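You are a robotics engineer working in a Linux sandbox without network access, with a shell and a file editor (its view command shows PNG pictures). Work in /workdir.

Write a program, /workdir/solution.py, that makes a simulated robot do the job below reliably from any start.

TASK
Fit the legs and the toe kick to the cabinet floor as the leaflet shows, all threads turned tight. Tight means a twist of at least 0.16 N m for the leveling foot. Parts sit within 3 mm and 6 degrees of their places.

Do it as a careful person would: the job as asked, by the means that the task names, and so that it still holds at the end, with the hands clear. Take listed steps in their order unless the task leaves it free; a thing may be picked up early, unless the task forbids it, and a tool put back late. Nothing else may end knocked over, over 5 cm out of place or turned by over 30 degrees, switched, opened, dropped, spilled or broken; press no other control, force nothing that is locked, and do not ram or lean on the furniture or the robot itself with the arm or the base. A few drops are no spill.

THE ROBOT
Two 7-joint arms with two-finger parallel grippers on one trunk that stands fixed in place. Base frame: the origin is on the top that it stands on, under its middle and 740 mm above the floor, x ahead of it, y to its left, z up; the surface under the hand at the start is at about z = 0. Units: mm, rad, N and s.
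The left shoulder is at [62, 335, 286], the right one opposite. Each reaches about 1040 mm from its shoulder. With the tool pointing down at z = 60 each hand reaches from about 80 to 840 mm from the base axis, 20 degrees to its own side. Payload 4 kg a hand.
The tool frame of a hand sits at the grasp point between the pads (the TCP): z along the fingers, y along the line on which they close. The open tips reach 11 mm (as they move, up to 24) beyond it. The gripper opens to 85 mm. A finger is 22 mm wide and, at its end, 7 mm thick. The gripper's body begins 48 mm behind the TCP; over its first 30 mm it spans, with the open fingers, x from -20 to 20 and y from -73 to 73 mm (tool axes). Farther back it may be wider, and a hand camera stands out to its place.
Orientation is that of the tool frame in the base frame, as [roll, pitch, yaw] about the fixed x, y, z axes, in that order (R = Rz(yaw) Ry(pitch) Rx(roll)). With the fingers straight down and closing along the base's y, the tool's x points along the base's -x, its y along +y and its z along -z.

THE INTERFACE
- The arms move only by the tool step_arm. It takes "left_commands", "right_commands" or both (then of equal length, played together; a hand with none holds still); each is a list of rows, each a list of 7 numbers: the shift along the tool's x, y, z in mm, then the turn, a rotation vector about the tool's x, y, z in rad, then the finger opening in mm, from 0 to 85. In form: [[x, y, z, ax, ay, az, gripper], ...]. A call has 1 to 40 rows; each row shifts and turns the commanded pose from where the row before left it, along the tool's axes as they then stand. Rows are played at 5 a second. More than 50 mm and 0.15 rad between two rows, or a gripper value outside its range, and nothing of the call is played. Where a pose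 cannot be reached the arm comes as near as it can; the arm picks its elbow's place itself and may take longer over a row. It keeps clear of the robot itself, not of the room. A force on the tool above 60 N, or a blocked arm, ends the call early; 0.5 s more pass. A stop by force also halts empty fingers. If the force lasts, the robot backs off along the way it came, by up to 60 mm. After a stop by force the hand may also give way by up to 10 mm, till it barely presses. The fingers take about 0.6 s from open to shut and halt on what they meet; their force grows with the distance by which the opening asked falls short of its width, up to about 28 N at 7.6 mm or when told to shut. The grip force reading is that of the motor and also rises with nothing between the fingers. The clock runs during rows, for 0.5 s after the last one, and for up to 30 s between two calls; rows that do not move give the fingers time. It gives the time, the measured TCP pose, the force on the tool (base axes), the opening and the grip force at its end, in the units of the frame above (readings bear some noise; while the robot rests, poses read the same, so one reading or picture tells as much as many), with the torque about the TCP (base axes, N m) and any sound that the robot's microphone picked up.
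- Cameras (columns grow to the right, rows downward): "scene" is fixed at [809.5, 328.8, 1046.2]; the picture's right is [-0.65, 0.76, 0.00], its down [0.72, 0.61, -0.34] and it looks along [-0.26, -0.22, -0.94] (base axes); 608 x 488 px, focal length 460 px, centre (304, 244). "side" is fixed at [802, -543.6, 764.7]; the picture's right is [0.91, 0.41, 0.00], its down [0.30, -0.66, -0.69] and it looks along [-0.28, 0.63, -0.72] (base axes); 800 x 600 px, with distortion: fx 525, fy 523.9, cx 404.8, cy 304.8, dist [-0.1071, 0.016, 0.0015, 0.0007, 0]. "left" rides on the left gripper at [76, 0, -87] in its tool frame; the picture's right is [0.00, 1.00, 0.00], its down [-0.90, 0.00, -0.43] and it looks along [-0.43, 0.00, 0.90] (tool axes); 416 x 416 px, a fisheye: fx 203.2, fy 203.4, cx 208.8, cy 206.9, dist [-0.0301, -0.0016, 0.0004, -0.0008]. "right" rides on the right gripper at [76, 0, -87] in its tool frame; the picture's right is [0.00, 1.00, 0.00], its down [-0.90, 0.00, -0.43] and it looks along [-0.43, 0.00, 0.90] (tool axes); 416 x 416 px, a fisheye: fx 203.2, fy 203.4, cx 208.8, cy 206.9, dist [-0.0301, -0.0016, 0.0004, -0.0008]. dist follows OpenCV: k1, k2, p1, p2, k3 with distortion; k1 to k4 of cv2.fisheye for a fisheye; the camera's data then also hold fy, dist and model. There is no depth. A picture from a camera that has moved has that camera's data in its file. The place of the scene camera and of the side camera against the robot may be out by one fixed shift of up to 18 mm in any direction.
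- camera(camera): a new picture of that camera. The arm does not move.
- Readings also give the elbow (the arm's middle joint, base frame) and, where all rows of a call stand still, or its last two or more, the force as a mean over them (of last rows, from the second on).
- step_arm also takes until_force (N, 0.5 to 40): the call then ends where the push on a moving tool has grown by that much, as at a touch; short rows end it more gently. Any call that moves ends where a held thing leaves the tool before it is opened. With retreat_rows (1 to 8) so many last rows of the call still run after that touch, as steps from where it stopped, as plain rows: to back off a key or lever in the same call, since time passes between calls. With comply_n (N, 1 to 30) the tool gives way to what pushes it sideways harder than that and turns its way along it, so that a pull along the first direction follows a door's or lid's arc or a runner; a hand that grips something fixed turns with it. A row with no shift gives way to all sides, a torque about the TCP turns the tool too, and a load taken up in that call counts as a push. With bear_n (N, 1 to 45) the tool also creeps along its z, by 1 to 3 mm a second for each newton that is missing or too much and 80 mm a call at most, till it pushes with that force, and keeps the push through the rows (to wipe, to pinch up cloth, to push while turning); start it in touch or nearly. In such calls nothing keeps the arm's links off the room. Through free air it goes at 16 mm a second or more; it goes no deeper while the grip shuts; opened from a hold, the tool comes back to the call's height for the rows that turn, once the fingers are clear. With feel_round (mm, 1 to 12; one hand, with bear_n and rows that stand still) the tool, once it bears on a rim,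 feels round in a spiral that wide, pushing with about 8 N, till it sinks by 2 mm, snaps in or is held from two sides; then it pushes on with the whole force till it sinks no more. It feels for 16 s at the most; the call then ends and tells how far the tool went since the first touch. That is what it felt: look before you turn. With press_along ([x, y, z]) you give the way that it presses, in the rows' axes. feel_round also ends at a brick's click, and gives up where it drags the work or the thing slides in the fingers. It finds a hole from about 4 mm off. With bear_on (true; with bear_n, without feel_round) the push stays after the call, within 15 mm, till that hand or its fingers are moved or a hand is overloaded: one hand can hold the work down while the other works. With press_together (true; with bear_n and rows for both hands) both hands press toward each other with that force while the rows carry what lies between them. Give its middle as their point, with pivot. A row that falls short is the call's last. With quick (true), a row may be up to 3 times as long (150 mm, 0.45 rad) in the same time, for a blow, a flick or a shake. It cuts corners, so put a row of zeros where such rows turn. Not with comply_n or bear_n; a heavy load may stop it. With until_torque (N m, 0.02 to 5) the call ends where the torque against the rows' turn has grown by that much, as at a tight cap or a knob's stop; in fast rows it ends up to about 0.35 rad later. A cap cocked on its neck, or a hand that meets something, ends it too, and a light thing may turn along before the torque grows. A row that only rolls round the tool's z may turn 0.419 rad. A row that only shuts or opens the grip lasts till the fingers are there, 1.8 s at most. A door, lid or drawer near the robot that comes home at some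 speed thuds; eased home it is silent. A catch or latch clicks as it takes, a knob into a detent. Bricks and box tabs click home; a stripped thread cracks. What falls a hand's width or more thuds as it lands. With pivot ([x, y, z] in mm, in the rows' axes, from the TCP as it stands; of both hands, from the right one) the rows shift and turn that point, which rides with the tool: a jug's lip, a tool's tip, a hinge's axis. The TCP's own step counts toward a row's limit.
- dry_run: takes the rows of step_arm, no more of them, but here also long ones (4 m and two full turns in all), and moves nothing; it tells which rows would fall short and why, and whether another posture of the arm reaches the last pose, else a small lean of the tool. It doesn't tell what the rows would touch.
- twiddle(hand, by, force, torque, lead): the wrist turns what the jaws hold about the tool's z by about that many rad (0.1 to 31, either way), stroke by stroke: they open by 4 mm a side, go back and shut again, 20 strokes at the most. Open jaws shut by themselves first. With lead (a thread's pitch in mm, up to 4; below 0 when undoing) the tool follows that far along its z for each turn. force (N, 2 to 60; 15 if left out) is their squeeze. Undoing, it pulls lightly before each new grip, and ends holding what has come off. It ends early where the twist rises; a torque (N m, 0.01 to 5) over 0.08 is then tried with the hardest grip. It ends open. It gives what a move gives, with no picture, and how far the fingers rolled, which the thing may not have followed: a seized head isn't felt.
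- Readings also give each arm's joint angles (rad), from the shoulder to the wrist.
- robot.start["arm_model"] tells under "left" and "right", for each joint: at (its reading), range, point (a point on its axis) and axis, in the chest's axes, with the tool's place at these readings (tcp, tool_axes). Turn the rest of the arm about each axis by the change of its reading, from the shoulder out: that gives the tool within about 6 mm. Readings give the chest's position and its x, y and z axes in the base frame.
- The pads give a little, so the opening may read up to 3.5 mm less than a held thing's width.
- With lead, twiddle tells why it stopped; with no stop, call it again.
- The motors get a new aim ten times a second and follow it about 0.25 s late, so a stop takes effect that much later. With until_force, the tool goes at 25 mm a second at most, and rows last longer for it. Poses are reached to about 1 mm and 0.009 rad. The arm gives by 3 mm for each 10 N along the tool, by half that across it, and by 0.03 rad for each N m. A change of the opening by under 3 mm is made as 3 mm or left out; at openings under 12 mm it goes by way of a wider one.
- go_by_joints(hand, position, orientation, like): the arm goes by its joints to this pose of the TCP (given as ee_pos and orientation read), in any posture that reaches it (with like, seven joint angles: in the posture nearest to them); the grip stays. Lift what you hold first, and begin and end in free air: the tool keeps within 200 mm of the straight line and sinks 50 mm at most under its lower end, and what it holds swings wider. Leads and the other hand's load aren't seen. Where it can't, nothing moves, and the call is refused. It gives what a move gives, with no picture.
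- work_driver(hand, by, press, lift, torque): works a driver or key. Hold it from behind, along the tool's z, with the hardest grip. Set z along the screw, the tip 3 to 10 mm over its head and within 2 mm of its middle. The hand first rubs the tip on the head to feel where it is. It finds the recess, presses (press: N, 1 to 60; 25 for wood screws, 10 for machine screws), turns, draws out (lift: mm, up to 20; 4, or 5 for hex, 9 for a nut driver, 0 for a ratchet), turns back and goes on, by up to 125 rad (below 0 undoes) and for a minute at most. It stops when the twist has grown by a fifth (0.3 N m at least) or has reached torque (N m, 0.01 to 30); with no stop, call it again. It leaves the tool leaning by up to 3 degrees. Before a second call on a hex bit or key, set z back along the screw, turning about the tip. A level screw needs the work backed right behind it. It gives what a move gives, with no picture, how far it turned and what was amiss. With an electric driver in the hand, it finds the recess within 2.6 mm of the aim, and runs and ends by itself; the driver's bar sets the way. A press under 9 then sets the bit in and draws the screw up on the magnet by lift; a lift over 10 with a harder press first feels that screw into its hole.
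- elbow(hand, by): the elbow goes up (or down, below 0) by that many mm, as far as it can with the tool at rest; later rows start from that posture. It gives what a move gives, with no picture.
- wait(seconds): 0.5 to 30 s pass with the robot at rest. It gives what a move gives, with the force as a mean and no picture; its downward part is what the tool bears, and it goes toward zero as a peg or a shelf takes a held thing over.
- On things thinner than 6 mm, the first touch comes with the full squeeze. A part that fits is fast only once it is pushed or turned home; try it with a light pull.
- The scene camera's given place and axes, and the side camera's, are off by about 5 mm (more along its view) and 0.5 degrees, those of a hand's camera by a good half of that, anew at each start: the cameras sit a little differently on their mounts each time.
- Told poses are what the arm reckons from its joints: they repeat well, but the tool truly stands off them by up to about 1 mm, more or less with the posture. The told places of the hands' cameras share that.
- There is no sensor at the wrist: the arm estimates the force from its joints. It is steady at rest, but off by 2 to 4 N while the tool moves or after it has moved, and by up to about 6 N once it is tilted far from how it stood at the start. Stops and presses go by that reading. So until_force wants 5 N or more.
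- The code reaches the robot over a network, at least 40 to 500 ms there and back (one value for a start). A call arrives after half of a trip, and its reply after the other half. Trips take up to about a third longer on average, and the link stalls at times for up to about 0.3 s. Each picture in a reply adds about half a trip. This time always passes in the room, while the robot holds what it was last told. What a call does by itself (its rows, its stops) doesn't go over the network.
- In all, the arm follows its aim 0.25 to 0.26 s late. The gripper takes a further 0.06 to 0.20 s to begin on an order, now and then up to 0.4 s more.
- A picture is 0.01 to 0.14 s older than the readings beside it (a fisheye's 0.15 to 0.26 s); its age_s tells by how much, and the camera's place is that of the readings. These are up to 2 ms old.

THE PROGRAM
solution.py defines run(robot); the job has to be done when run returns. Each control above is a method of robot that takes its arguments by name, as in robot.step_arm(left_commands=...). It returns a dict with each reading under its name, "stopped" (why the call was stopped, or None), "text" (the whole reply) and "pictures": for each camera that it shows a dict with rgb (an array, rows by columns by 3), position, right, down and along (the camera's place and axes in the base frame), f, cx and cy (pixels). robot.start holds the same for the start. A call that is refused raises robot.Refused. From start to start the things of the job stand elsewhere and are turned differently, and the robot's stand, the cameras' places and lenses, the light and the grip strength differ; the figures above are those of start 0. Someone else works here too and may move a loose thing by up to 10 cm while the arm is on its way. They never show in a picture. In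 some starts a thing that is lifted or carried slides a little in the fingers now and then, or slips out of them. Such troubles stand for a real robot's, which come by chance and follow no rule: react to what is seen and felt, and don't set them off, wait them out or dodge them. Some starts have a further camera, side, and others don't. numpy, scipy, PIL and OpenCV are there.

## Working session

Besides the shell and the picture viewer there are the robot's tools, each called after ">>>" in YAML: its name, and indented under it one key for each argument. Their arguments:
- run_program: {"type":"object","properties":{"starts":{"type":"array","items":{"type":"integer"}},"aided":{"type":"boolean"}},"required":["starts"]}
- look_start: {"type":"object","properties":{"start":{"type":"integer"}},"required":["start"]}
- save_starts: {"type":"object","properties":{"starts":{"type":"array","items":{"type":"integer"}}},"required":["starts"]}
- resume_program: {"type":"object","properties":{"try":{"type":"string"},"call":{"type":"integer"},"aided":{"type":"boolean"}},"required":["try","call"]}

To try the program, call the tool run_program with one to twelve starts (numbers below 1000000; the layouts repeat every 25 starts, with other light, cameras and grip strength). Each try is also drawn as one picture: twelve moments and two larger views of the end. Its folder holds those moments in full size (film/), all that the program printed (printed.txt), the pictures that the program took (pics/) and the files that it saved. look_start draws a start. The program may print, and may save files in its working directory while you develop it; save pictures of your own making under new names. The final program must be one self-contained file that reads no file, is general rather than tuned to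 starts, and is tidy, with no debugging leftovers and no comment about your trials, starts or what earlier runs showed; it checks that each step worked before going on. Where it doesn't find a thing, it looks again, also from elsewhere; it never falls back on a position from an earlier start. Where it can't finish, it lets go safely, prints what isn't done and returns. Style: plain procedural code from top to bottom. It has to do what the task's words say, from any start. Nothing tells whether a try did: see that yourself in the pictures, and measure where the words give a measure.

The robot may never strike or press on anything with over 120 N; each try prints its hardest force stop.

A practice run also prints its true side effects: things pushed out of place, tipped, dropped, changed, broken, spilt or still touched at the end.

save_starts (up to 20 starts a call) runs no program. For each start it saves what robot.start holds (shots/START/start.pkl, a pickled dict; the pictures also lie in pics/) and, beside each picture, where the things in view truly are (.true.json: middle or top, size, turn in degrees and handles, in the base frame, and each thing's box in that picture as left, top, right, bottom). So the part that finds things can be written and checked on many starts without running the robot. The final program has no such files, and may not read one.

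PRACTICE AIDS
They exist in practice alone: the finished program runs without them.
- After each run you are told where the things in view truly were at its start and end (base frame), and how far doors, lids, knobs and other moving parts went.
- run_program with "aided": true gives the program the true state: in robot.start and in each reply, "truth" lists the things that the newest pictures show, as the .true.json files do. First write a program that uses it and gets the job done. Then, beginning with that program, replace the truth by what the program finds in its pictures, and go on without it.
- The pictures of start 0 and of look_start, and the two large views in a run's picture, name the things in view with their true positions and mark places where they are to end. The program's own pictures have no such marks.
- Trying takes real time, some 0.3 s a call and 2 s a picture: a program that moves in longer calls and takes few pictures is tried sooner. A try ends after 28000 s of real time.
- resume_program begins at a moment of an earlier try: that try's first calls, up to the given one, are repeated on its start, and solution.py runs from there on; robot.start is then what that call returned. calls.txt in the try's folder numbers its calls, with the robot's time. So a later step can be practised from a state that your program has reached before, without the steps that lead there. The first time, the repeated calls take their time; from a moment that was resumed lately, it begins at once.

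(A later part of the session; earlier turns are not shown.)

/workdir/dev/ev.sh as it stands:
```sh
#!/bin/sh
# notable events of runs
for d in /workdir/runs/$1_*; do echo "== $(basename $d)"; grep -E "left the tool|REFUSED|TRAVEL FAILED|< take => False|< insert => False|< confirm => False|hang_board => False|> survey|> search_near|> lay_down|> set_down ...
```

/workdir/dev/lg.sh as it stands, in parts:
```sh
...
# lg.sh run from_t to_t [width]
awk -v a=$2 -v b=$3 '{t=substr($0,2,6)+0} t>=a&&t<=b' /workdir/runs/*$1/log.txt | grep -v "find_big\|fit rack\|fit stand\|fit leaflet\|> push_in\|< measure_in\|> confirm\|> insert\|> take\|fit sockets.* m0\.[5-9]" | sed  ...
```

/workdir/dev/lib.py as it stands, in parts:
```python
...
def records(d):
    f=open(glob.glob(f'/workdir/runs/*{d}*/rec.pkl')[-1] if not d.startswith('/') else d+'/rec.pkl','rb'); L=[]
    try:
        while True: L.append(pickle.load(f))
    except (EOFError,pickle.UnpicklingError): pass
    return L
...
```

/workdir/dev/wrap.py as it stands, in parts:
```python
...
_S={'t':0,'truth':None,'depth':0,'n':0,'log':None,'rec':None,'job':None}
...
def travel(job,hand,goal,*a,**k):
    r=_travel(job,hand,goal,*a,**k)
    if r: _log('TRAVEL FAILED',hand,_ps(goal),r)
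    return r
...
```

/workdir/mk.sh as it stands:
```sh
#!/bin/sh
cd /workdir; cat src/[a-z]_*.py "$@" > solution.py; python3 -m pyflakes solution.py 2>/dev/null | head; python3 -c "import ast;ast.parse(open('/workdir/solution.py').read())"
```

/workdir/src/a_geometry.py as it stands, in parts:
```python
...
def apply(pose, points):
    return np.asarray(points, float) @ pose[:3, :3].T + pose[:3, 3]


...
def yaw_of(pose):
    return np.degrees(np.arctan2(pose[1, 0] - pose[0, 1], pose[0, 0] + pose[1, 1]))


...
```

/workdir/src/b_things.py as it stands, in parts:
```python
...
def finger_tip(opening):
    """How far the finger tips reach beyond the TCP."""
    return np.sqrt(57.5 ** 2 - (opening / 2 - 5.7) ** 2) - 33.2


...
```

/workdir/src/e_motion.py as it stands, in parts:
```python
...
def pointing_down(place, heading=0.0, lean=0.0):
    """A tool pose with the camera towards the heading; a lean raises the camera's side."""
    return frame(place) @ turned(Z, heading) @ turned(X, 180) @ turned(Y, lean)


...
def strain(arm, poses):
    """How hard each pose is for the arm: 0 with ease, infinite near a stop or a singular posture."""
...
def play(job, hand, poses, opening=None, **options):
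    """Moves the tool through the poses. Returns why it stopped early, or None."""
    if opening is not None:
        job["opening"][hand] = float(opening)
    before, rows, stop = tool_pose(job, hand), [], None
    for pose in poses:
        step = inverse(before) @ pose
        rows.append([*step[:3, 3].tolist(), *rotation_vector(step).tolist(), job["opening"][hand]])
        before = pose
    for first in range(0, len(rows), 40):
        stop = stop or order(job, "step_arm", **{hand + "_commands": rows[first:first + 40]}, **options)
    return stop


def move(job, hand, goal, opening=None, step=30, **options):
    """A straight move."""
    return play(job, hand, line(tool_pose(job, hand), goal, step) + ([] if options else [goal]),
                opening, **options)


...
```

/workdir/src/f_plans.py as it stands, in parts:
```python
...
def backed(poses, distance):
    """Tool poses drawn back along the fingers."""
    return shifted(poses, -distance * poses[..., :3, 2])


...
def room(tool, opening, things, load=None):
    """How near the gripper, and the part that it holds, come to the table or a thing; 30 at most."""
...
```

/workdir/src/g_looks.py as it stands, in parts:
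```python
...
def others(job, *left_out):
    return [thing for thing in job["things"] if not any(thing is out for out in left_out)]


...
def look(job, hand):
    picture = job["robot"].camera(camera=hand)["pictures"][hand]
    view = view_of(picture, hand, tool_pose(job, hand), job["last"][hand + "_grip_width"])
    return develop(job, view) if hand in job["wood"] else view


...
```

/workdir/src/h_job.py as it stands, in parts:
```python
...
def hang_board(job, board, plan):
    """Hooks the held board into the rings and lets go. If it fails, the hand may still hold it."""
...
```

>>> run_program:
  starts: [100,101,102,103,104,105,106,107,108,109,110,111]

```text
start 100: the program ran to its end; ended at 1292 s after 413 calls; force stops 0; side effects: none; picture: runs/025_start100/film.png
truly, at the start (base frame, mm): cabinet floor middle [521.0, 7.0, 23.0], turned 94.0 degrees; leg tube middle [360.0, -251.0, 45.0], turned 4.0 degrees; leg tube middle [619.0, -199.0, 45.0], turned 101.0 degrees; leg tube middle [465.0, -315.0, 49.0], turned 90.0 degrees; leg tube middle [644.0, -323.0, 45.0], turned -86.0 degrees; toe kick ring middle [598.0, 440.0, 44.0], turned 90.0 degrees; toe kick ring middle [513.0, 440.0, 44.0], turned 90.0 degrees; toe kick board middle [385.0, 345.0, 77.0], turned 90.0 degrees; leveling foot middle [586.0, 557.0, 21.0], turned -37.0 degrees; leveling foot middle [232.0, 374.0, 21.0], turned 169.0 degrees; leveling foot middle [415.0, 553.0, 21.0], turned -152.0 degrees; leveling foot middle [515.0, 355.0, 27.0], turned 90.0 degrees; foot rack middle [500.0, 355.0, 26.0], turned 90.0 degrees; cabinet leg leaflet middle [195.0, 48.0, 133.0], turned 93.0 degrees; leg stand middle [510.0, -270.0, 10.0], turned 90.0 degrees
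truly, at the end (base frame, mm): cabinet floor middle [520.0, 7.0, 23.0], turned 94.0 degrees; leg tube middle [457.0, -103.0, 63.0], turned 4.0 degrees; leg tube middle [585.0, 117.0, 63.0], turned 93.0 degrees; leg tube middle [600.0, -92.0, 63.0], turned -177.0 degrees; leg tube middle [441.0, 107.0, 63.0], turned 3.0 degrees; toe kick ring middle [607.0, -92.0, 50.0], turned 94.0 degrees; toe kick ring middle [593.0, 118.0, 50.0], turned 94.0 degrees; toe kick board middle [631.0, 15.0, 61.0], turned 94.0 degrees; leveling foot middle [600.0, -92.0, 101.0], turned -43.0 degrees; leveling foot middle [441.0, 107.0, 101.0], turned 167.0 degrees; leveling foot middle [457.0, -103.0, 101.0], turned 64.0 degrees; leveling foot middle [585.0, 117.0, 101.0], turned 77.0 degrees; foot rack middle [500.0, 355.0, 26.0], turned 90.0 degrees; leg stand middle [510.0, -270.0, 10.0], turned 90.0 degrees
time 1291.7 calls 413 cpu 93

start 101: the program ran to its end; ended at 1223 s after 433 calls; force stops 0; side effects: none; picture: runs/025_start101/film.png
truly, at the start (base frame, mm): cabinet floor middle [495.0, -43.0, 23.0], turned 91.0 degrees; leg tube middle [649.0, -337.0, 45.0], turned 153.0 degrees; leg tube middle [676.0, -230.0, 45.0], turned -59.0 degrees; leg tube middle [465.0, -365.0, 49.0], turned 90.0 degrees; leg tube middle [329.0, -394.0, 16.0], turned 96.0 degrees; toe kick ring middle [598.0, 390.0, 44.0], turned 90.0 degrees; toe kick ring middle [513.0, 390.0, 44.0], turned 90.0 degrees; toe kick board middle [385.0, 295.0, 77.0], turned 90.0 degrees; leveling foot middle [661.0, 210.0, 26.0], turned -167.0 degrees; leveling foot middle [527.0, 470.0, 21.0], turned -2.0 degrees; leveling foot middle [320.0, 247.0, 18.0], turned 73.0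 degrees; leveling foot middle [515.0, 305.0, 27.0], turned 90.0 degrees; foot rack middle [500.0, 305.0, 26.0], turned 90.0 degrees; cabinet leg leaflet middle [203.0, -50.0, 133.0], turned 89.0 degrees; leg stand middle [510.0, -320.0, 10.0], turned 90.0 degrees
truly, at the end (base frame, mm): cabinet floor middle [495.0, -43.0, 23.0], turned 91.0 degrees; leg tube middle [565.0, 63.0, 63.0], turned -90.0 degrees; leg tube middle [422.0, 60.0, 63.0], turned -1.0 degrees; leg tube middle [569.0, -147.0, 63.0], turned 90.0 degrees; leg tube middle [425.0, -149.0, 63.0], turned 91.0 degrees; toe kick ring middle [573.0, 63.0, 51.0], turned 91.0 degrees; toe kick ring middle [576.0, -147.0, 50.0], turned 91.0 degrees; toe kick board middle [606.0, -41.0, 62.0], turned 91.0 degrees; leveling foot middle [569.0, -147.0, 101.0], turned 134.0 degrees; leveling foot middle [425.0, -149.0, 101.0], turned -163.0 degrees; leveling foot middle [422.0, 60.0, 101.0], turned -15.0 degrees; leveling foot middle [565.0, 63.0, 101.0], turned 73.0 degrees; foot rack middle [500.0, 305.0, 26.0], turned 90.0 degrees; leg stand middle [510.0, -320.0, 10.0], turned 90.0 degrees
time 1223.2 calls 433 cpu 185

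start 102: the program ran to its end; ended at 1122 s after 407 calls; force stops 0; side effects: none; picture: runs/025_start102/film.png
truly, at the start (base frame, mm): cabinet floor middle [462.0, 11.0, 23.0], turned 91.0 degrees; leg tube middle [211.0, -316.0, 45.0], turned -72.0 degrees; leg tube middle [617.0, -249.0, 45.0], turned -176.0 degrees; leg tube middle [420.0, -302.0, 49.0], turned 90.0 degrees; leg tube middle [354.0, -396.0, 45.0], turned 11.0 degrees; toe kick ring middle [547.0, 440.0, 44.0], turned 90.0 degrees; toe kick ring middle [462.0, 440.0, 44.0], turned 90.0 degrees; toe kick board middle [335.0, 345.0, 77.0], turned 90.0 degrees; leveling foot middle [233.0, 347.0, 21.0], turned 81.0 degrees; leveling foot middle [482.0, 526.0, 21.0], turned -3.0 degrees; leveling foot middle [583.0, 568.0, 21.0], turned -86.0 degrees; leveling foot middle [465.0, 355.0, 27.0], turned 90.0 degrees; cabinet leg leaflet middle [181.0, -8.0, 133.0], turned 86.0 degrees; foot rack middle [450.0, 355.0, 26.0], turned 90.0 degrees; leg stand middle [464.0, -256.0, 10.0], turned 90.0 degrees
truly, at the end (base frame, mm): cabinet floor middle [462.0, 12.0, 23.0], turned 91.0 degrees; leg tube middle [391.0, -94.0, 63.0], turned -91.0 degrees; leg tube middle [533.0, 117.0, 63.0], turned -179.0 degrees; leg tube middle [388.0, 116.0, 63.0], turned 179.0 degrees; leg tube middle [535.0, -93.0, 63.0], turned 0.0 degrees; toe kick ring middle [543.0, -93.0, 50.0], turned 91.0 degrees; toe kick ring middle [541.0, 117.0, 50.0], turned 91.0 degrees; toe kick board middle [573.0, 13.0, 61.0], turned 91.0 degrees; leveling foot middle [388.0, 116.0, 101.0], turned 30.0 degrees; leveling foot middle [391.0, -94.0, 101.0], turned -152.0 degrees; leveling foot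 middle [535.0, -93.0, 101.0], turned -106.0 degrees; leveling foot middle [533.0, 117.0, 101.0], turned 74.0 degrees; foot rack middle [450.0, 355.0, 26.0], turned 90.0 degrees; leg stand middle [464.0, -256.0, 10.0], turned 90.0 degrees
time 1121.6 calls 407 cpu 93

start 103: the program ran to its end; ended at 1179 s after 431 calls; force stops 0; side effects: none; picture: runs/025_start103/film.png
truly, at the start (base frame, mm): cabinet floor middle [519.0, -45.0, 23.0], turned 90.0 degrees; leg tube middle [355.0, -313.0, 45.0], turned -60.0 degrees; leg tube middle [653.0, -328.0, 45.0], turned -78.0 degrees; leg tube middle [465.0, -365.0, 49.0], turned 90.0 degrees; leg tube middle [604.0, -487.0, 45.0], turned 141.0 degrees; toe kick ring middle [598.0, 390.0, 44.0], turned 90.0 degrees; toe kick ring middle [513.0, 390.0, 44.0], turned 90.0 degrees; toe kick board middle [385.0, 295.0, 77.0], turned 90.0 degrees; leveling foot middle [307.0, 337.0, 24.0], turned 83.0 degrees; leveling foot middle [600.0, 305.0, 27.0], turned 90.0 degrees; leveling foot middle [218.0, 272.0, 21.0], turned -136.0 degrees; leveling foot middle [515.0, 305.0, 27.0], turned 90.0 degrees; cabinet leg leaflet middle [205.0, -36.0, 133.0], turned 92.0 degrees; foot rack middle [500.0, 305.0, 26.0], turned 90.0 degrees; leg stand middle [510.0, -320.0, 10.0], turned 90.0 degrees
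truly, at the end (base frame, mm): cabinet floor middle [519.0, -45.0, 23.0], turned 90.0 degrees; leg tube middle [448.0, -151.0, 63.0], turned -90.0 degrees; leg tube middle [446.0, 59.0, 63.0], turned 0.0 degrees; leg tube middle [592.0, -150.0, 63.0], turned -179.0 degrees; leg tube middle [590.0, 60.0, 63.0], turned 91.0 degrees; toe kick ring middle [600.0, -150.0, 50.0], turned 90.0 degrees; toe kick ring middle [598.0, 60.0, 50.0], turned 90.0 degrees; toe kick board middle [630.0, -45.0, 61.0], turned 90.0 degrees; leveling foot middle [446.0, 59.0, 101.0], turned -120.0 degrees; leveling foot middle [592.0, -150.0, 101.0], turned -14.0 degrees; leveling foot middle [590.0, 60.0, 101.0], turned 135.0 degrees; leveling foot middle [448.0, -151.0, 101.0], turned 74.0 degrees; foot rack middle [500.0, 305.0, 26.0], turned 90.0 degrees; leg stand middle [510.0, -320.0, 10.0], turned 90.0 degrees
time 1178.9 calls 431 cpu 195

start 104: the program ran to its end; ended at 1372 s after 478 calls; force stops 0; side effects: none; picture: runs/025_start104/film.png
truly, at the start (base frame, mm): cabinet floor middle [527.0, -32.0, 23.0], turned 90.0 degrees; leg tube middle [495.0, -544.0, 45.0], turned 83.0 degrees; leg tube middle [641.0, -238.0, 45.0], turned -26.0 degrees; leg tube middle [465.0, -365.0, 49.0], turned 90.0 degrees; leg tube middle [400.0, -378.0, 45.0], turned -170.0 degrees; toe kick ring middle [598.0, 390.0, 44.0], turned 90.0 degrees; toe kick ring middle [513.0, 390.0, 44.0], turned 90.0 degrees; toe kick board middle [385.0, 295.0, 77.0], turned 90.0 degrees; leveling foot middle [662.0, 185.0, 26.0], turned -2.0 degrees; leveling foot middle [662.0, 272.0, 26.0], turned -162.0 degrees; leveling foot middle [263.0, 334.0, 21.0], turned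 -2.0 degrees; leveling foot middle [515.0, 305.0, 27.0], turned 90.0 degrees; foot rack middle [500.0, 305.0, 26.0], turned 90.0 degrees; cabinet leg leaflet middle [200.0, 10.0, 133.0], turned 87.0 degrees; leg stand middle [510.0, -320.0, 10.0], turned 90.0 degrees
truly, at the end (base frame, mm): cabinet floor middle [526.0, -32.0, 23.0], turned 90.0 degrees; leg tube middle [599.0, 72.0, 63.0], turned -92.0 degrees; leg tube middle [455.0, 73.0, 63.0], turned -2.0 degrees; leg tube middle [597.0, -138.0, 63.0], turned 180.0 degrees; leg tube middle [453.0, -137.0, 63.0], turned -92.0 degrees; toe kick ring middle [605.0, -138.0, 50.0], turned 90.0 degrees; toe kick ring middle [606.0, 72.0, 51.0], turned 90.0 degrees; toe kick board middle [637.0, -33.0, 62.0], turned 90.0 degrees; leveling foot middle [597.0, -138.0, 101.0], turned -44.0 degrees; leveling foot middle [599.0, 72.0, 101.0], turned -161.0 degrees; leveling foot middle [455.0, 73.0, 101.0], turned -16.0 degrees; leveling foot middle [453.0, -137.0, 101.0], turned 74.0 degrees; foot rack middle [500.0, 305.0, 26.0], turned 90.0 degrees; leg stand middle [510.0, -320.0, 10.0], turned 90.0 degrees
time 1371.9 calls 478 cpu 103

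start 105: the program ran to its end; ended at 1172 s after 415 calls; force stops 0; side effects: none; picture: runs/025_start105/film.png
truly, at the start (base frame, mm): cabinet floor middle [508.0, -39.0, 23.0], turned 89.0 degrees; leg tube middle [270.0, -301.0, 45.0], turned -79.0 degrees; leg tube middle [658.0, -361.0, 45.0], turned 139.0 degrees; leg tube middle [465.0, -365.0, 49.0], turned 90.0 degrees; leg tube middle [538.0, -482.0, 45.0], turned 16.0 degrees; toe kick ring middle [597.0, 390.0, 44.0], turned 90.0 degrees; toe kick ring middle [512.0, 390.0, 44.0], turned 90.0 degrees; toe kick board middle [385.0, 295.0, 77.0], turned 90.0 degrees; leveling foot middle [292.0, 275.0, 21.0], turned -82.0 degrees; leveling foot middle [600.0, 305.0, 27.0], turned 90.0 degrees; leveling foot middle [515.0, 220.0, 27.0], turned 90.0 degrees; leveling foot middle [515.0, 305.0, 27.0], turned 90.0 degrees; foot rack middle [500.0, 305.0, 26.0], turned 90.0 degrees; cabinet leg leaflet middle [189.0, -5.0, 133.0], turned 96.0 degrees; leg stand middle [510.0, -320.0, 10.0], turned 90.0 degrees
truly, at the end (base frame, mm): cabinet floor middle [508.0, -39.0, 23.0], turned 89.0 degrees; leg tube middle [435.0, -143.0, 63.0], turned -91.0 degrees; leg tube middle [437.0, 67.0, 63.0], turned -93.0 degrees; leg tube middle [579.0, -145.0, 63.0], turned 89.0 degrees; leg tube middle [582.0, 65.0, 63.0], turned 89.0 degrees; toe kick ring middle [587.0, -145.0, 50.0], turned 90.0 degrees; toe kick ring middle [589.0, 65.0, 51.0], turned 89.0 degrees; toe kick board middle [619.0, -41.0, 62.0], turned 90.0 degrees; leveling foot middle [437.0, 67.0, 101.0], turned -78.0 degrees; leveling foot middle [579.0, -145.0, 101.0], turned 103.0 degrees; leveling foot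 middle [582.0, 65.0, 101.0], turned 76.0 degrees; leveling foot middle [435.0, -143.0, 101.0], turned 74.0 degrees; foot rack middle [500.0, 305.0, 26.0], turned 90.0 degrees; leg stand middle [510.0, -320.0, 10.0], turned 90.0 degrees
time 1171.4 calls 415 cpu 87

start 106: the program ran to its end; ended at 1085 s after 416 calls; force stops 0; side effects: none; picture: runs/025_start106/film.png
truly, at the start (base frame, mm): cabinet floor middle [465.0, 14.0, 23.0], turned 96.0 degrees; leg tube middle [555.0, -437.0, 45.0], turned 68.0 degrees; leg tube middle [611.0, -257.0, 45.0], turned 23.0 degrees; leg tube middle [415.0, -315.0, 49.0], turned 90.0 degrees; leg tube middle [295.0, -276.0, 45.0], turned 104.0 degrees; toe kick ring middle [548.0, 440.0, 44.0], turned 90.0 degrees; toe kick ring middle [463.0, 440.0, 44.0], turned 90.0 degrees; toe kick board middle [335.0, 345.0, 77.0], turned 90.0 degrees; leveling foot middle [550.0, 270.0, 27.0], turned 90.0 degrees; leveling foot middle [550.0, 355.0, 27.0], turned 90.0 degrees; leveling foot middle [458.0, 521.0, 21.0], turned -131.0 degrees; leveling foot middle [465.0, 355.0, 27.0], turned 90.0 degrees; foot rack middle [450.0, 355.0, 26.0], turned 90.0 degrees; cabinet leg leaflet middle [173.0, 49.0, 133.0], turned 91.0 degrees; leg stand middle [460.0, -270.0, 10.0], turned 90.0 degrees
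truly, at the end (base frame, mm): cabinet floor middle [465.0, 14.0, 23.0], turned 96.0 degrees; leg tube middle [383.0, 112.0, 63.0], turned -175.0 degrees; leg tube middle [526.0, 126.0, 63.0], turned 96.0 degrees; leg tube middle [547.0, -83.0, 63.0], turned -175.0 degrees; leg tube middle [404.0, -97.0, 63.0], turned 94.0 degrees; toe kick ring middle [555.0, -82.0, 50.0], turned 96.0 degrees; toe kick ring middle [534.0, 127.0, 51.0], turned 96.0 degrees; toe kick board middle [575.0, 26.0, 62.0], turned 96.0 degrees; leveling foot middle [547.0, -83.0, 101.0], turned 80.0 degrees; leveling foot middle [383.0, 112.0, 101.0], turned -41.0 degrees; leveling foot middle [404.0, -97.0, 101.0], turned 79.0 degrees; leveling foot middle [526.0, 126.0, 101.0], turned 81.0 degrees; foot rack middle [450.0, 355.0, 26.0], turned 90.0 degrees; leg stand middle [460.0, -270.0, 10.0], turned 90.0 degrees
time 1084.6 calls 416 cpu 87

start 107: the program ran to its end; ended at 1170 s after 398 calls; force stops 0; side effects: none; picture: runs/025_start107/film.png
truly, at the start (base frame, mm): cabinet floor middle [504.0, -25.0, 23.0], turned 90.0 degrees; leg tube middle [339.0, -237.0, 45.0], turned 99.0 degrees; leg tube middle [644.0, -262.0, 45.0], turned 54.0 degrees; leg tube middle [465.0, -365.0, 49.0], turned 90.0 degrees; leg tube middle [678.0, -55.0, 45.0], turned 114.0 degrees; toe kick ring middle [597.0, 390.0, 44.0], turned 90.0 degrees; toe kick ring middle [512.0, 390.0, 44.0], turned 90.0 degrees; toe kick board middle [385.0, 295.0, 77.0], turned 90.0 degrees; leveling foot middle [600.0, 220.0, 27.0], turned 90.0 degrees; leveling foot middle [600.0, 305.0, 27.0], turned 90.0 degrees; leveling foot middle [562.0, 509.0, 21.0], turned 60.0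 degrees; leveling foot middle [515.0, 305.0, 27.0], turned 90.0 degrees; foot rack middle [500.0, 305.0, 26.0], turned 90.0 degrees; cabinet leg leaflet middle [193.0, -22.0, 133.0], turned 88.0 degrees; leg stand middle [510.0, -320.0, 10.0], turned 90.0 degrees
truly, at the end (base frame, mm): cabinet floor middle [504.0, -25.0, 23.0], turned 90.0 degrees; leg tube middle [576.0, -131.0, 63.0], turned 88.0 degrees; leg tube middle [432.0, 80.0, 63.0], turned 90.0 degrees; leg tube middle [577.0, 80.0, 63.0], turned 180.0 degrees; leg tube middle [432.0, -130.0, 63.0], turned 90.0 degrees; toe kick ring middle [583.0, -130.0, 50.0], turned 90.0 degrees; toe kick ring middle [585.0, 80.0, 50.0], turned 89.0 degrees; toe kick board middle [615.0, -26.0, 61.0], turned 89.0 degrees; leveling foot middle [576.0, -131.0, 101.0], turned 14.0 degrees; leveling foot middle [432.0, 80.0, 101.0], turned 74.0 degrees; leveling foot middle [432.0, -130.0, 101.0], turned -30.0 degrees; leveling foot middle [577.0, 80.0, 101.0], turned 76.0 degrees; foot rack middle [500.0, 305.0, 26.0], turned 90.0 degrees; leg stand middle [510.0, -320.0, 10.0], turned 90.0 degrees
time 1169.9 calls 398 cpu 84

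start 108: the program ran to its end; ended at 1300 s after 440 calls; force stops 0; side effects: none; picture: runs/025_start108/film.png
truly, at the start (base frame, mm): cabinet floor middle [484.0, -28.0, 23.0], turned 91.0 degrees; leg tube middle [355.0, -386.0, 45.0], turned -56.0 degrees; leg tube middle [648.0, -242.0, 45.0], turned 169.0 degrees; leg tube middle [465.0, -365.0, 49.0], turned 90.0 degrees; leg tube middle [587.0, -488.0, 45.0], turned 99.0 degrees; toe kick ring middle [597.0, 390.0, 44.0], turned 90.0 degrees; toe kick ring middle [512.0, 390.0, 44.0], turned 90.0 degrees; toe kick board middle [385.0, 295.0, 77.0], turned 90.0 degrees; leveling foot middle [430.0, 519.0, 21.0], turned -20.0 degrees; leveling foot middle [663.0, 326.0, 25.0], turned 18.0 degrees; leveling foot middle [289.0, 275.0, 21.0], turned 112.0 degrees; leveling foot middle [515.0, 305.0, 27.0], turned 90.0 degrees; foot rack middle [500.0, 305.0, 26.0], turned 90.0 degrees; cabinet leg leaflet middle [207.0, -30.0, 133.0], turned 92.0 degrees; leg stand middle [510.0, -320.0, 10.0], turned 90.0 degrees
truly, at the end (base frame, mm): cabinet floor middle [484.0, -28.0, 23.0], turned 91.0 degrees; leg tube middle [413.0, -134.0, 63.0], turned -88.0 degrees; leg tube middle [555.0, 78.0, 63.0], turned -179.0 degrees; leg tube middle [557.0, -132.0, 63.0], turned 179.0 degrees; leg tube middle [411.0, 76.0, 63.0], turned 180.0 degrees; toe kick ring middle [564.0, -132.0, 50.0], turned 90.0 degrees; toe kick ring middle [563.0, 78.0, 50.0], turned 90.0 degrees; toe kick board middle [594.0, -27.0, 61.0], turned 90.0 degrees; leveling foot middle [411.0, 76.0, 101.0], turned -124.0 degrees; leveling foot middle [555.0, 78.0, 101.0], turned 17.0 degrees; leveling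 foot middle [413.0, -134.0, 101.0], turned -148.0 degrees; leveling foot middle [557.0, -132.0, 101.0], turned 73.0 degrees; foot rack middle [500.0, 305.0, 26.0], turned 90.0 degrees; leg stand middle [510.0, -320.0, 10.0], turned 90.0 degrees
time 1299.4 calls 440 cpu 153

start 109: the program ran to its end; ended at 1253 s after 400 calls; force stops 0; side effects: none; picture: runs/025_start109/film.png
truly, at the start (base frame, mm): cabinet floor middle [510.0, 30.0, 23.0], turned 90.0 degrees; leg tube middle [482.0, -151.0, 45.0], turned -174.0 degrees; leg tube middle [555.0, -225.0, 49.0], turned 90.0 degrees; leg tube middle [465.0, -315.0, 49.0], turned 90.0 degrees; leg tube middle [650.0, -195.0, 45.0], turned 61.0 degrees; toe kick ring middle [597.0, 440.0, 44.0], turned 90.0 degrees; toe kick ring middle [512.0, 440.0, 44.0], turned 90.0 degrees; toe kick board middle [385.0, 345.0, 77.0], turned 90.0 degrees; leveling foot middle [600.0, 270.0, 27.0], turned 90.0 degrees; leveling foot middle [565.0, 555.0, 21.0], turned 158.0 degrees; leveling foot middle [515.0, 270.0, 27.0], turned 90.0 degrees; leveling foot middle [515.0, 355.0, 27.0], turned 90.0 degrees; foot rack middle [500.0, 355.0, 26.0], turned 90.0 degrees; cabinet leg leaflet middle [206.0, -7.0, 133.0], turned 84.0 degrees; leg stand middle [510.0, -270.0, 10.0], turned 90.0 degrees
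truly, at the end (base frame, mm): cabinet floor middle [509.0, 29.0, 23.0], turned 90.0 degrees; leg tube middle [581.0, -76.0, 63.0], turned 178.0 degrees; leg tube middle [436.0, 133.0, 63.0], turned 179.0 degrees; leg tube middle [437.0, -76.0, 63.0], turned 180.0 degrees; leg tube middle [580.0, 134.0, 63.0], turned -1.0 degrees; toe kick ring middle [589.0, -76.0, 50.0], turned 90.0 degrees; toe kick ring middle [588.0, 134.0, 52.0], turned 90.0 degrees; toe kick board middle [620.0, 30.0, 62.0], turned 90.0 degrees; leveling foot middle [580.0, 134.0, 101.0], turned 73.0 degrees; leveling foot middle [437.0, -76.0, 101.0], turned 16.0 degrees; leveling foot middle [581.0, -76.0, 101.0], turned 133.0 degrees; leveling foot middle [436.0, 133.0, 101.0], turned 74.0 degrees; foot rack middle [500.0, 355.0, 26.0], turned 90.0 degrees; leg stand middle [510.0, -270.0, 10.0], turned 90.0 degrees
time 1252.4 calls 400 cpu 86

start 110: the program ran to its end; ended at 1149 s after 426 calls; force stops 0; side effects: none; picture: runs/025_start110/film.png
truly, at the start (base frame, mm): cabinet floor middle [510.0, -20.0, 23.0], turned 90.0 degrees; leg tube middle [431.0, -204.0, 45.0], turned 84.0 degrees; leg tube middle [500.0, -458.0, 45.0], turned -61.0 degrees; leg tube middle [465.0, -365.0, 49.0], turned 90.0 degrees; leg tube middle [534.0, -203.0, 45.0], turned -111.0 degrees; toe kick ring middle [598.0, 390.0, 44.0], turned 90.0 degrees; toe kick ring middle [513.0, 390.0, 44.0], turned 90.0 degrees; toe kick board middle [385.0, 295.0, 77.0], turned 90.0 degrees; leveling foot middle [661.0, 278.0, 26.0], turned 77.0 degrees; leveling foot middle [628.0, 479.0, 21.0], turned -88.0 degrees; leveling foot middle [485.0, 484.0, 21.0], turned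 -104.0 degrees; leveling foot middle [515.0, 305.0, 27.0], turned 90.0 degrees; foot rack middle [500.0, 305.0, 26.0], turned 90.0 degrees; leg stand middle [510.0, -320.0, 10.0], turned 90.0 degrees; cabinet leg leaflet middle [217.0, -29.0, 133.0], turned 94.0 degrees
truly, at the end (base frame, mm): cabinet floor middle [509.0, -20.0, 23.0], turned 90.0 degrees; leg tube middle [437.0, -125.0, 63.0], turned 89.0 degrees; leg tube middle [581.0, 85.0, 63.0], turned -2.0 degrees; leg tube middle [581.0, -125.0, 63.0], turned 178.0 degrees; leg tube middle [437.0, 84.0, 63.0], turned -91.0 degrees; toe kick ring middle [588.0, 85.0, 52.0], turned 90.0 degrees; toe kick ring middle [589.0, -125.0, 50.0], turned 90.0 degrees; toe kick board middle [620.0, -21.0, 62.0], turned 90.0 degrees; leveling foot middle [581.0, -125.0, 101.0], turned 13.0 degrees; leveling foot middle [437.0, -125.0, 101.0], turned 133.0 degrees; leveling foot middle [581.0, 85.0, 101.0], turned -108.0 degrees; leveling foot middle [437.0, 84.0, 101.0], turned 73.0 degrees; foot rack middle [500.0, 305.0, 26.0], turned 90.0 degrees; leg stand middle [510.0, -320.0, 10.0], turned 90.0 degrees
time 1148.6 calls 426 cpu 92

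start 111: the program ran to its end; ended at 1045 s after 399 calls; force stops 0; side effects: none; picture: runs/025_start111/film.png
truly, at the start (base frame, mm): cabinet floor middle [437.0, -34.0, 23.0], turned 92.0 degrees; leg tube middle [605.0, -277.0, 45.0], turned 32.0 degrees; leg tube middle [627.0, -132.0, 45.0], turned 91.0 degrees; leg tube middle [415.0, -365.0, 49.0], turned 90.0 degrees; leg tube middle [323.0, -376.0, 45.0], turned 105.0 degrees; toe kick ring middle [547.0, 390.0, 44.0], turned 90.0 degrees; toe kick ring middle [462.0, 390.0, 44.0], turned 90.0 degrees; toe kick board middle [335.0, 295.0, 77.0], turned 90.0 degrees; leveling foot middle [207.0, 271.0, 21.0], turned 158.0 degrees; leveling foot middle [550.0, 305.0, 27.0], turned 90.0 degrees; leveling foot middle [465.0, 220.0, 27.0], turned 90.0 degrees; leveling foot middle [465.0, 305.0, 27.0], turned 90.0 degrees; foot rack middle [450.0, 305.0, 26.0], turned 90.0 degrees; cabinet leg leaflet middle [165.0, -23.0, 133.0], turned 90.0 degrees; leg stand middle [460.0, -320.0, 10.0], turned 90.0 degrees
truly, at the end (base frame, mm): cabinet floor middle [437.0, -34.0, 23.0], turned 92.0 degrees; leg tube middle [361.0, 68.0, 63.0], turned 91.0 degrees; leg tube middle [505.0, 73.0, 63.0], turned 92.0 degrees; leg tube middle [512.0, -137.0, 63.0], turned -178.0 degrees; leg tube middle [368.0, -141.0, 63.0], turned 90.0 degrees; toe kick ring middle [520.0, -137.0, 50.0], turned 92.0 degrees; toe kick ring middle [514.0, 73.0, 50.0], turned 92.0 degrees; toe kick board middle [548.0, -31.0, 61.0], turned 92.0 degrees; leveling foot middle [361.0, 68.0, 101.0], turned 135.0 degrees; leveling foot middle [512.0, -137.0, 101.0], turned 92.0 degrees; leveling foot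 middle [505.0, 73.0, 101.0], turned 60.0 degrees; leveling foot middle [368.0, -141.0, 101.0], turned 31.0 degrees; leg stand middle [460.0, -320.0, 10.0], turned 90.0 degrees; foot rack middle [451.0, 305.0, 26.0], turned 90.0 degrees
time 1045.2 calls 399 cpu 87
```

```bash
cd /workdir; dev/ev.sh 025 130 8; for r in 109 110 102; do echo "== $r"; awk '/fit_part board/{f=1} f' runs/025_start$r/log.txt | sed 's/step_arm //; s/stopped in row/row/; s/ (\(left\|right\) hand)//; s/  */ /g; s/\[ /[/g' | grep -v "fit sockets\|fit hooks" | cut -c1-170 | tail -32; done
```

```text
== 025_start100
[ 445.1 #174] > search_near left ring(505.5 442.2 33.6|y0.1 t0.6) [view view]
== 025_start101
[ 346.1 #150] > lay_down tube(375.8 -390.6 97.0|y-78.9 t91.1) plan<right w32 o56 cost8.5 lean105>
[ 984.2 #353] > lay_down foot(340.0 249.3 89.6|y-78.7 t61.6) plan<right w48 o72 cost7.4 lean60>
== 025_start102
== 025_start103
[ 947.3 #347] > lay_down foot(326.9 335.6 104.5|y-98.6 t90.5) plan<left w19 o43 cost10.7 lean90>
== 025_start104
[ 218.8 #79] * go_by_joints right {} p [576.4 59.8 246.1] F [-1.1 1.4 -1.4] w 0.0 dt3.9 heard: thud stopped (right hand): the held
[ 228.8 #85] > search_near right tube(576.6 59.3 165.9|y0.0 t0.4) [view view]
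[ 610.4 #253] * step_arm left {} p [503.7 391.1 123. ] F [ 0.3 1.1 -2.3] w 0.0 dt1.8 stopped in row 6 (left hand): the held thing 
[ 621.4 #259] > search_near left ring(504.3 391.4 98.1|y0.1 t1.5) [view view]
== 025_start105
== 025_start106
== 025_start107
== 025_start108
[ 492.2 #220] > search_near left foot(660.2 327.5 4.6|y3.1 t9.0) [view view]
[ 529.7 #237] > search_near left foot(430.4 519.8 0.2|y-4.5 t0.8) [view view]
[1060.2 #358] > lay_down foot(654.0 325.9 88.4|y86.8 t62.0) plan<left w48 o72 cost4.2 lean60>
== 025_start109
== 025_start110
== 025_start111
== 109
== 110
== 102
```

```bash
cd /workdir; for r in 109 110 102; do echo "== $r"; awk '/fit_part +board/{f=1} f' runs/025_start$r/log.txt | sed 's/step_arm //; s/stopped in row/row/; s/ (\(left\|right\) hand)//; s/  */ /g; s/\[ /[/g' | grep -v "fit sockets\|fit hooks" | cut -c1-170 | tail -27; done
```

```text
== 109
[1170.9 #358] > fit_part board 0
[1170.9 #358] < choose board 0 => [board(389.1 344.2 33.2|y0.1 t0.0) plan<left w12 o36 cost0.3 lean0> True]
[1170.9 #358] > inspect left board(389.1 344.2 33.2|y0.1 t0.0)
[1178.3 #362] refine board 2 (389.5 344.9 32.7|y-0.0 t0.2) m0.72 d [0.4 0.8 -0.6] 
[1178.3 #362] < choose board 0 => [board(389.5 344.9 32.7|y-0.0 t0.2) plan<left w12 o36 cost0.3 lean0> True]
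[1178.3 #362] > confirm left ring(579.8 133.6 40.0|y0.3 t0.3)
[1184.3 #365] fit ring 1 (578.8 134.9 38.9|y-0.4 t0.2) m0.72 d [-1. 1.2 -1.1] 
[1184.3 #365] < confirm => True
[1184.3 #365] > confirm left ring(581.3 -76.4 39.5|y0.3 t0.3)
[1190.8 #369] fit ring 1 (580.2 -75.7 39.1|y0.1 t0.3) m0.65 d [-1.1 0.4 -0.4] 
[1190.8 #369] < confirm => True
[1190.8 #369] > take board(389.5 344.9 32.7|y-0.0 t0.2) plan<left w12 o36 cost0.3 lean0>
[1198.6 #373] fit board 1 (389.5 344.2 32.6|y-0.1 t0.3) m0.63 d [0. -0.7 -0.1] 
[1209.2 #378] < take => True
[1209.2 #378] > hang_board board(389.5 344.0 112.3|y0.2 t0.7) plan<left w12 o36 cost0.3 lean0>
[1226.0 #385] * left {'until_force': 6} p [635.1 28.6 94.3] F [0.4 1. 1.8] w 12.0 dt4.4 row 17: TOUCH
[1226.0 #385] < lower left board(623.6 58.0 154.0|y0.4 t0.2) (635.0 28.8 6.0|y0.3 t0.0) 2 6 => 15.61
[1226.0 #386] fit board 1 (634.2 28.6 18.0|y-0.0 t0.0) m0.62 d [-0.8 -0. 0. ] 
[1226.0 #386] fit ring 1 (579.5 -76.7 39.1|y-0.3 t0.3) m0.79 d [-0.5 -0.3 0. ] 
[1228.7 #387] > push_in left board(634.2 28.5 18.0|y-0.0 t0.0) (622.4 28.6 32.5|y0.4 t0.0) (623.7 28.6 18.0|y0.4 t0.0)
[1233.9 #390] < lower left board(634.2 28.5 18.0|y-0.0 t0.0) (622.4 28.6 23.5|y0.4 t0.0) 2 6 => 0.14
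[1235.7 #391] < lower left board(622.3 28.9 23.6|y0.5 t0.1) (623.7 28.8 16.0|y0.4 t0.0) 2 8 => 3.04
[1235.7 #391] < push_in => 1.04
[1240.7 #394] < hang_board => True
[1240.7 #395] > confirm left board(622.2 28.6 18.0|y0.4 t0.0) [view]
[1245.4 #398] fit board 2 (624.4 30.5 18.7|y0.3 t0.2) m0.51 d [2.1 1.2 0.7] 
[1245.4 #398] < confirm => True
== 110
[1081.3 #385] > fit_part board 0
[1081.3 #385] < choose board 0 => [board(387.7 295.6 33.4|y0.1 t0.2) plan<left w12 o36 cost0.5 lean0> True]
[1081.3 #385] > inspect left board(387.7 295.6 33.4|y0.1 t0.2)
[1086.5 #389] refine board 2 (387.7 297.5 31.3|y-0.0 t0.1) m0.70 d [0.1 1.9 -2.2] 
[1086.5 #389] < choose board 0 => [board(387.7 297.5 31.3|y-0.0 t0.1) plan<left w12 o36 cost0.5 lean0> True]
[1086.5 #389] > confirm left ring(580.0 86.9 41.1|y-1.1 t0.3)
[1091.2 #392] fit ring 1 (578.4 86.8 39.6|y0.1 t0.5) m0.71 d [-0.4 -0.5 -1.4] 
[1091.2 #392] < confirm => True
[1091.2 #392] > confirm left ring(580.5 -123.5 40.6|y0.6 t0.1)
[1098.0 #396] fit ring 1 (579.1 -124.2 39.5|y0.6 t0.6) m0.57 d [-0.1 0. -1.1] 
[1098.0 #396] < confirm => True
[1098.0 #396] > take board(387.7 297.5 31.3|y-0.0 t0.1) plan<left w12 o36 cost0.5 lean0>
[1106.5 #400] fit board 1 (387.9 296.9 31.4|y0.0 t0.1) m0.63 d [0.2 -0.6 0.1] 
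[1113.4 #404] < take => True
[1113.4 #404] > hang_board board(387.9 297.1 111.6|y-0.1 t0.0) plan<left w12 o36 cost0.5 lean0>
[1127.9 #411] * left {'until_force': 6} p [633.7 -19.3 92.4] F [-0.8 0.4 -0.5] w 12.0 dt4.1 row 18: TOUCH
[1127.9 #411] < lower left board(623.3 11.3 153.5|y0.1 t0.3) (634.1 -18.3 6.0|y0.3 t0.0) 2 6 => 14.10
[1127.9 #412] fit board 1 (632.3 -18.9 18.0|y0.5 t0.0) m0.54 d [-1.4 -0. 0. ] 
[1127.9 #412] fit ring 1 (578.8 -124.3 39.5|y0.4 t0.6) m0.70 d [-0.7 -0.6 0. ] 
[1129.7 #413] > push_in left board(632.3 -20.1 18.0|y0.5 t0.0) (621.6 -18.9 32.5|y0.6 t0.0) (622.9 -18.9 18.0|y0.6 t0.0)
[1133.5 #416] < lower left board(632.3 -20.1 18.0|y0.5 t0.0) (621.6 -18.9 23.5|y0.6 t0.0) 2 6 => 0.94
[1135.1 #417] < lower left board(621.6 -19.0 24.4|y0.5 t0.1) (622.9 -18.9 16.0|y0.6 t0.0) 2 8 => 3.34
[1135.1 #417] < push_in => 1.34
[1139.4 #420] < hang_board => True
[1139.4 #421] > confirm left board(621.4 -18.9 18.0|y0.6 t0.0) [view]
[1143.1 #424] fit board 2 (623.5 -17.8 18.3|y0.4 t0.4) m0.55 d [1.9 1.2 0.3] 
[1143.1 #424] < confirm => True
== 102
[1055.8 #369] refine board 2 (341.5 344.1 32.4|y-0.1 t0.1) m0.76 d [0.4 -0.5 -1.5] 
[1055.8 #369] < choose board 0 => [board(341.5 344.1 32.4|y-0.1 t0.1) plan<left w12 o36 cost1.0 lean0> True]
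[1055.8 #369] > confirm left ring(534.8 116.6 41.3|y1.0 t0.4)
[1060.7 #372] fit ring 1 (533.1 117.3 39.6|y0.2 t1.0) m0.75 d [-1.5 0.7 -1.8] 
[1060.7 #372] < confirm => True
[1060.7 #372] > confirm left ring(536.7 -93.2 40.2|y1.6 t0.2)
[1065.3 #376] fit ring 1 (535.3 -92.6 39.1|y0.5 t0.6) m0.74 d [-1. 0.5 -1.1] 
[1065.3 #376] < confirm => True
[1065.3 #376] > take board(341.5 344.1 32.4|y-0.1 t0.1) plan<left w12 o36 cost1.0 lean0>
[1073.0 #380] fit board 1 (341.6 344.0 32.4|y0.0 t0.1) m0.74 d [0.1 -0.1 -0.1] 
[1080.9 #384] < take => True
[1080.9 #384] > hang_board board(341.7 344.5 111.9|y-0.2 t0.2) plan<left w12 o36 cost1.0 lean0>
[1095.0 #390] * left {'until_force': 6} p [590.8 12.4 94.1] F [-0.2 0.5 -0.3] w 12.0 dt4.3 row 18: TOUCH
[1095.0 #390] < lower left board(577.9 42.3 153.6|y0.5 t0.4) (590.1 12.0 6.0|y0.6 t0.0) 2 6 => 16.35
[1095.0 #391] fit board 1 (591.6 12.3 18.0|y0.9 t0.0) m0.77 d [0.9 0. -0. ] 
[1095.0 #391] fit ring 1 (535.2 -92.9 39.1|y0.5 t0.6) m0.82 d [-0.4 0.5 0. ] 
[1097.2 #392] > push_in left board(591.6 12.3 18.0|y0.9 t0.0) (577.8 12.5 32.5|y0.6 t0.0) (579.1 12.5 18.0|y0.6 t0.0)
[1103.2 #396] * left {'until_force': 6} p [577.8 12. 103.6] F [-2.1 -0.2 1.3] w 12.0 dt2.7 row 8: TOUCH
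[1103.2 #396] < lower left board(591.6 12.3 18.0|y0.9 t0.0) (577.8 12.5 23.5|y0.6 t0.0) 2 6 => 3.99
[1104.9 #397] * left {'until_force': 8} p [576.9 12.3 103.1] F [-0.8 -0.7 0.5] w 12.0 dt1.7 row 5: TOUCH
[1104.9 #397] < lower left board(578.3 12.3 27.5|y0.3 t0.4) (579.3 12.4 16.0|y0.6 t0.0) 2 8 => 10.99
[1106.8 #398] < lower left board(577.9 12.1 27.0|y0.5 t0.1) (579.3 12.4 16.0|y0.6 t0.0) 2 8 => 1.60
[1106.8 #398] < push_in => -0.40
[1111.8 #401] < hang_board => True
[1111.8 #402] > confirm left board(577.6 12.5 18.0|y0.6 t0.0) [view]
[1115.5 #405] fit board 2 (579.4 12.5 16.3|y0.7 t0.1) m0.69 d [1.9 -0.1 -1.7] 
[1115.5 #405] < confirm => True
```

```bash
cd /workdir/dev; cat > t32.py <<'E'
from lib import *
for d in sorted(glob.glob('/workdir/runs/02[0-4]_*')):
    if not glob.glob(d+'/rec.pkl') or 'hang_board => True' not in open(d+'/log.txt').read(): continue
    L=records(d); out=[]; prev=None
    for n,(name,k,r) in list(enumerate(L[1:],1))[-22:]:
        if isinstance(r,str) or not r.get('truth'): continue
        T=r['truth']; R=sorted([o for o in T if 'ring' in o['name']],key=lambda o:o['centre'][1]); B=[o for o in T if 'board' in o['name']]
        s=' '.join('%d/%s'%(o['centre'][2],o.get('tilt')) for o in R)+' B'+''.join('%d/%s%s'%(o['centre'][2],o.get('tilt'),[int(x) for x in o['foot_top_z']]) for o in B)
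        if s!=prev and B and B[0]['centre'][2]<70: out.append('#%d %s'%(n,s))
        prev=s
    print(d[-11:],' | '.join(out[-4:]))
E
python3 t32.py
```

```text
(no output)
```

```bash
cd /workdir/dev; sed -i "s/'hang_board => True' not in open(d+'\/log.txt').read()/'hang_board  => True' not in open(d+'\/log.txt').read()/" t32.py; python3 t32.py
```

```text
020_start27 #15 52/6 50/0 B61/0[18, 105] | #17 52/6 50/0 B62/0[18, 105] | #19 52/4 50/0 B62/0[18, 105] | #23 50/1 50/0 B62/1[18, 105]
021_start27 #7 50/0 50/0 B61/0[18, 103] | #12 50/0 50/0 B66/0[23, 109] | #13 50/0 50/0 B61/0[18, 103]
022_start25 #411 50/0 50/0 B66/0[23, 108] | #412 50/0 52/3 B62/1[18, 105] | #413 50/0 51/2 B62/1[18, 105] | #414 50/0 50/0 B61/0[18, 103]
022_start28 #417 50/0 50/0 B61/0[18, 104] | #418 50/0 50/0 B61/0[18, 103] | #421 50/0 50/0 B66/0[23, 110] | #422 50/0 50/0 B61/0[18, 103]
022_start33 #442 50/0 50/0 B61/0[18, 103] | #447 51/4 51/3 B65/0[22, 108] | #448 50/0 50/0 B61/0[18, 103]
022_start34 #497 50/0 50/0 B65/1[22, 108] | #498 50/0 50/0 B61/0[18, 103]
022_start36 #422 50/0 50/0 B61/0[18, 103]
022_start43 #443 50/0 50/0 B61/0[18, 103] | #449 50/0 50/0 B66/0[23, 108] | #450 50/0 50/0 B61/0[18, 103]
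022_start44 #466 50/0 50/0 B61/0[18, 103] | #472 50/0 50/0 B66/0[24, 109] | #473 50/1 50/0 B61/0[18, 103] | #474 50/0 50/0 B61/0[18, 103]
022_start45 #530 50/0 50/0 B66/0[24, 109] | #531 51/2 50/0 B62/1[18, 105] | #532 51/1 50/0 B62/0[18, 105] | #533 51/1 50/0 B62/1[18, 105]
022_start52 #397 50/0 50/0 B61/1[18, 104] | #402 50/0 50/0 B66/0[23, 109] | #403 50/0 50/0 B61/1[18, 103] | #404 50/0 50/0 B61/0[18, 103]
023_start26 #587 50/0 50/0 B61/0[18, 103] | #592 50/0 50/0 B65/0[23, 108] | #593 50/0 50/0 B61/0[18, 103]
023_start34 #489 50/0 50/180 B61/0[18, 104] | #494 50/0 50/180 B66/0[24, 109] | #495 50/0 50/180 B61/1[18, 103] | #496 50/0 50/180 B61/0[18, 103]
023_start45 #479 50/0 50/0 B61/0[18, 103] | #485 50/0 50/0 B65/0[23, 108] | #486 50/0 50/0 B61/0[18, 103]
024_start26 #594 50/0 50/0 B61/0[18, 103] | #598 50/0 50/0 B66/0[23, 108] | #599 50/0 50/0 B61/0[18, 103]
024_start28 #529 50/0 50/0 B61/0[18, 103] | #535 50/0 50/0 B65/0[23, 108] | #536 50/0 50/0 B61/0[18, 103]
024_start33 #660 50/180 50/0 B61/0[18, 103] | #666 50/180 50/0 B66/0[23, 109] | #667 50/180 50/0 B61/0[18, 103]
024_start39 #671 50/0 50/0 B66/0[23, 109] | #672 50/0 50/0 B61/0[18, 103] | #673 50/0 50/0 B61/1[18, 103] | #674 50/0 50/0 B61/0[18, 103]
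```

```bash
cd /workdir; ls runs/025_start109/job* runs/025_start110/job* | tail -30 | tr '\n' ' '; sed -n 376,380p runs/025_start109/calls.txt; cat > dev/x1.py <<'E'

def _tr(tag):
    T=_S['job']['last'].get('truth') or []
    R=sorted([o for o in T if 'ring' in o['name']],key=lambda o:o['centre'][1]); B=[o for o in T if 'board' in o['name']]; U=[o for o in T if 'tube' in o['name'] and o['centre'][0]>_S['job']['floor']['pose'][0,3]]
    l=_S['job']['last']
    print(tag,' '.join('R%s/%s y%s%s'%([int(x) for x in o['centre']],o.get('tilt'),o['yaw'],[int(x) for x in o['foot_top_z']]) for o in R),''.join('B%s/%s%s'%([int(x) for x in o['centre']],o.get('tilt'),[int(x) for x in o['foot_top_z']]) for o in B),'T',[o.get('tilt') for o in U],l['left_ee_pos'],l['left_force'],l['left_ft_torque'],l['stopped'] and 'stop')
_order0=order
def order(job,control,**k):
    r=_order0(job,control,**k); _S['job']=job
    if _S.get('tr'): _tr(control[:4]+str(k.get('until_force','')))
    return r
def experiment(job):
    board,plan=job['dev']; board=[t for t in job['things'] if t['kind']=='board'][0]; hand=plan['hand']; _S['tr']=1
    print(hang_board(job,board,plan)); _S['tr']=0
    ims=[]
    F=job['floor']['pose']
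    for pose in [pointing_down(apply(F,(110,190,110)),yaw_of(F)+90,-10),pointing_down(apply(F,(110,170,150)),yaw_of(F)+90,-20),pointing_down(apply(F,(105,175,75)),yaw_of(F)+90,-35)]:
        if np.isfinite(strain(job['arms'][hand],pose)) and not travel(job,hand,pose,85): look(job,hand)
    _S['tr']=1
    for y in (105,-105):
        tool=pointing_down(apply(board['pose'],(0,y*0.62,85+finger_tip(0))),yaw_of(F)+90)
        print('room',room(tool,0,others(job,board)))
        travel(job,hand,backed(tool,30),0); move(job,hand,backed(tool,-6),step=2,until_force=12); move(job,hand,backed(tool,30)); look(job,hand)
E
echo 025_start109/job_378.pkl > dev/resume.txt; ./mk.sh dev/wrap.py dev/x1.py
```

```text
runs/025_start109/job_161.pkl runs/025_start109/job_188.pkl runs/025_start109/job_213.pkl runs/025_start109/job_237.pkl runs/025_start109/job_248.pkl runs/025_start109/job_272.pkl runs/025_start109/job_287.pkl runs/025_start109/job_310.pkl runs/025_start109/job_323.pkl runs/025_start109/job_345.pkl runs/025_start109/job_358.pkl runs/025_start109/job_378.pkl runs/025_start109/job_64.pkl runs/025_start109/job_90.pkl runs/025_start110/job_112.pkl runs/025_start110/job_137.pkl runs/025_start110/job_191.pkl runs/025_start110/job_215.pkl runs/025_start110/job_239.pkl runs/025_start110/job_264.pkl runs/025_start110/job_275.pkl runs/025_start110/job_299.pkl runs/025_start110/job_312.pkl runs/025_start110/job_335.pkl runs/025_start110/job_348.pkl runs/025_start110/job_372.pkl runs/025_start110/job_385.pkl runs/025_start110/job_404.pkl runs/025_start110/job_64.pkl runs/025_start110/job_89.pkl 376 1205.0 s step_arm
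377 1206.6 s step_arm
378 1209.2 s step_arm
379 1210.8 s step_arm
380 1214.8 s go_by_joints
```

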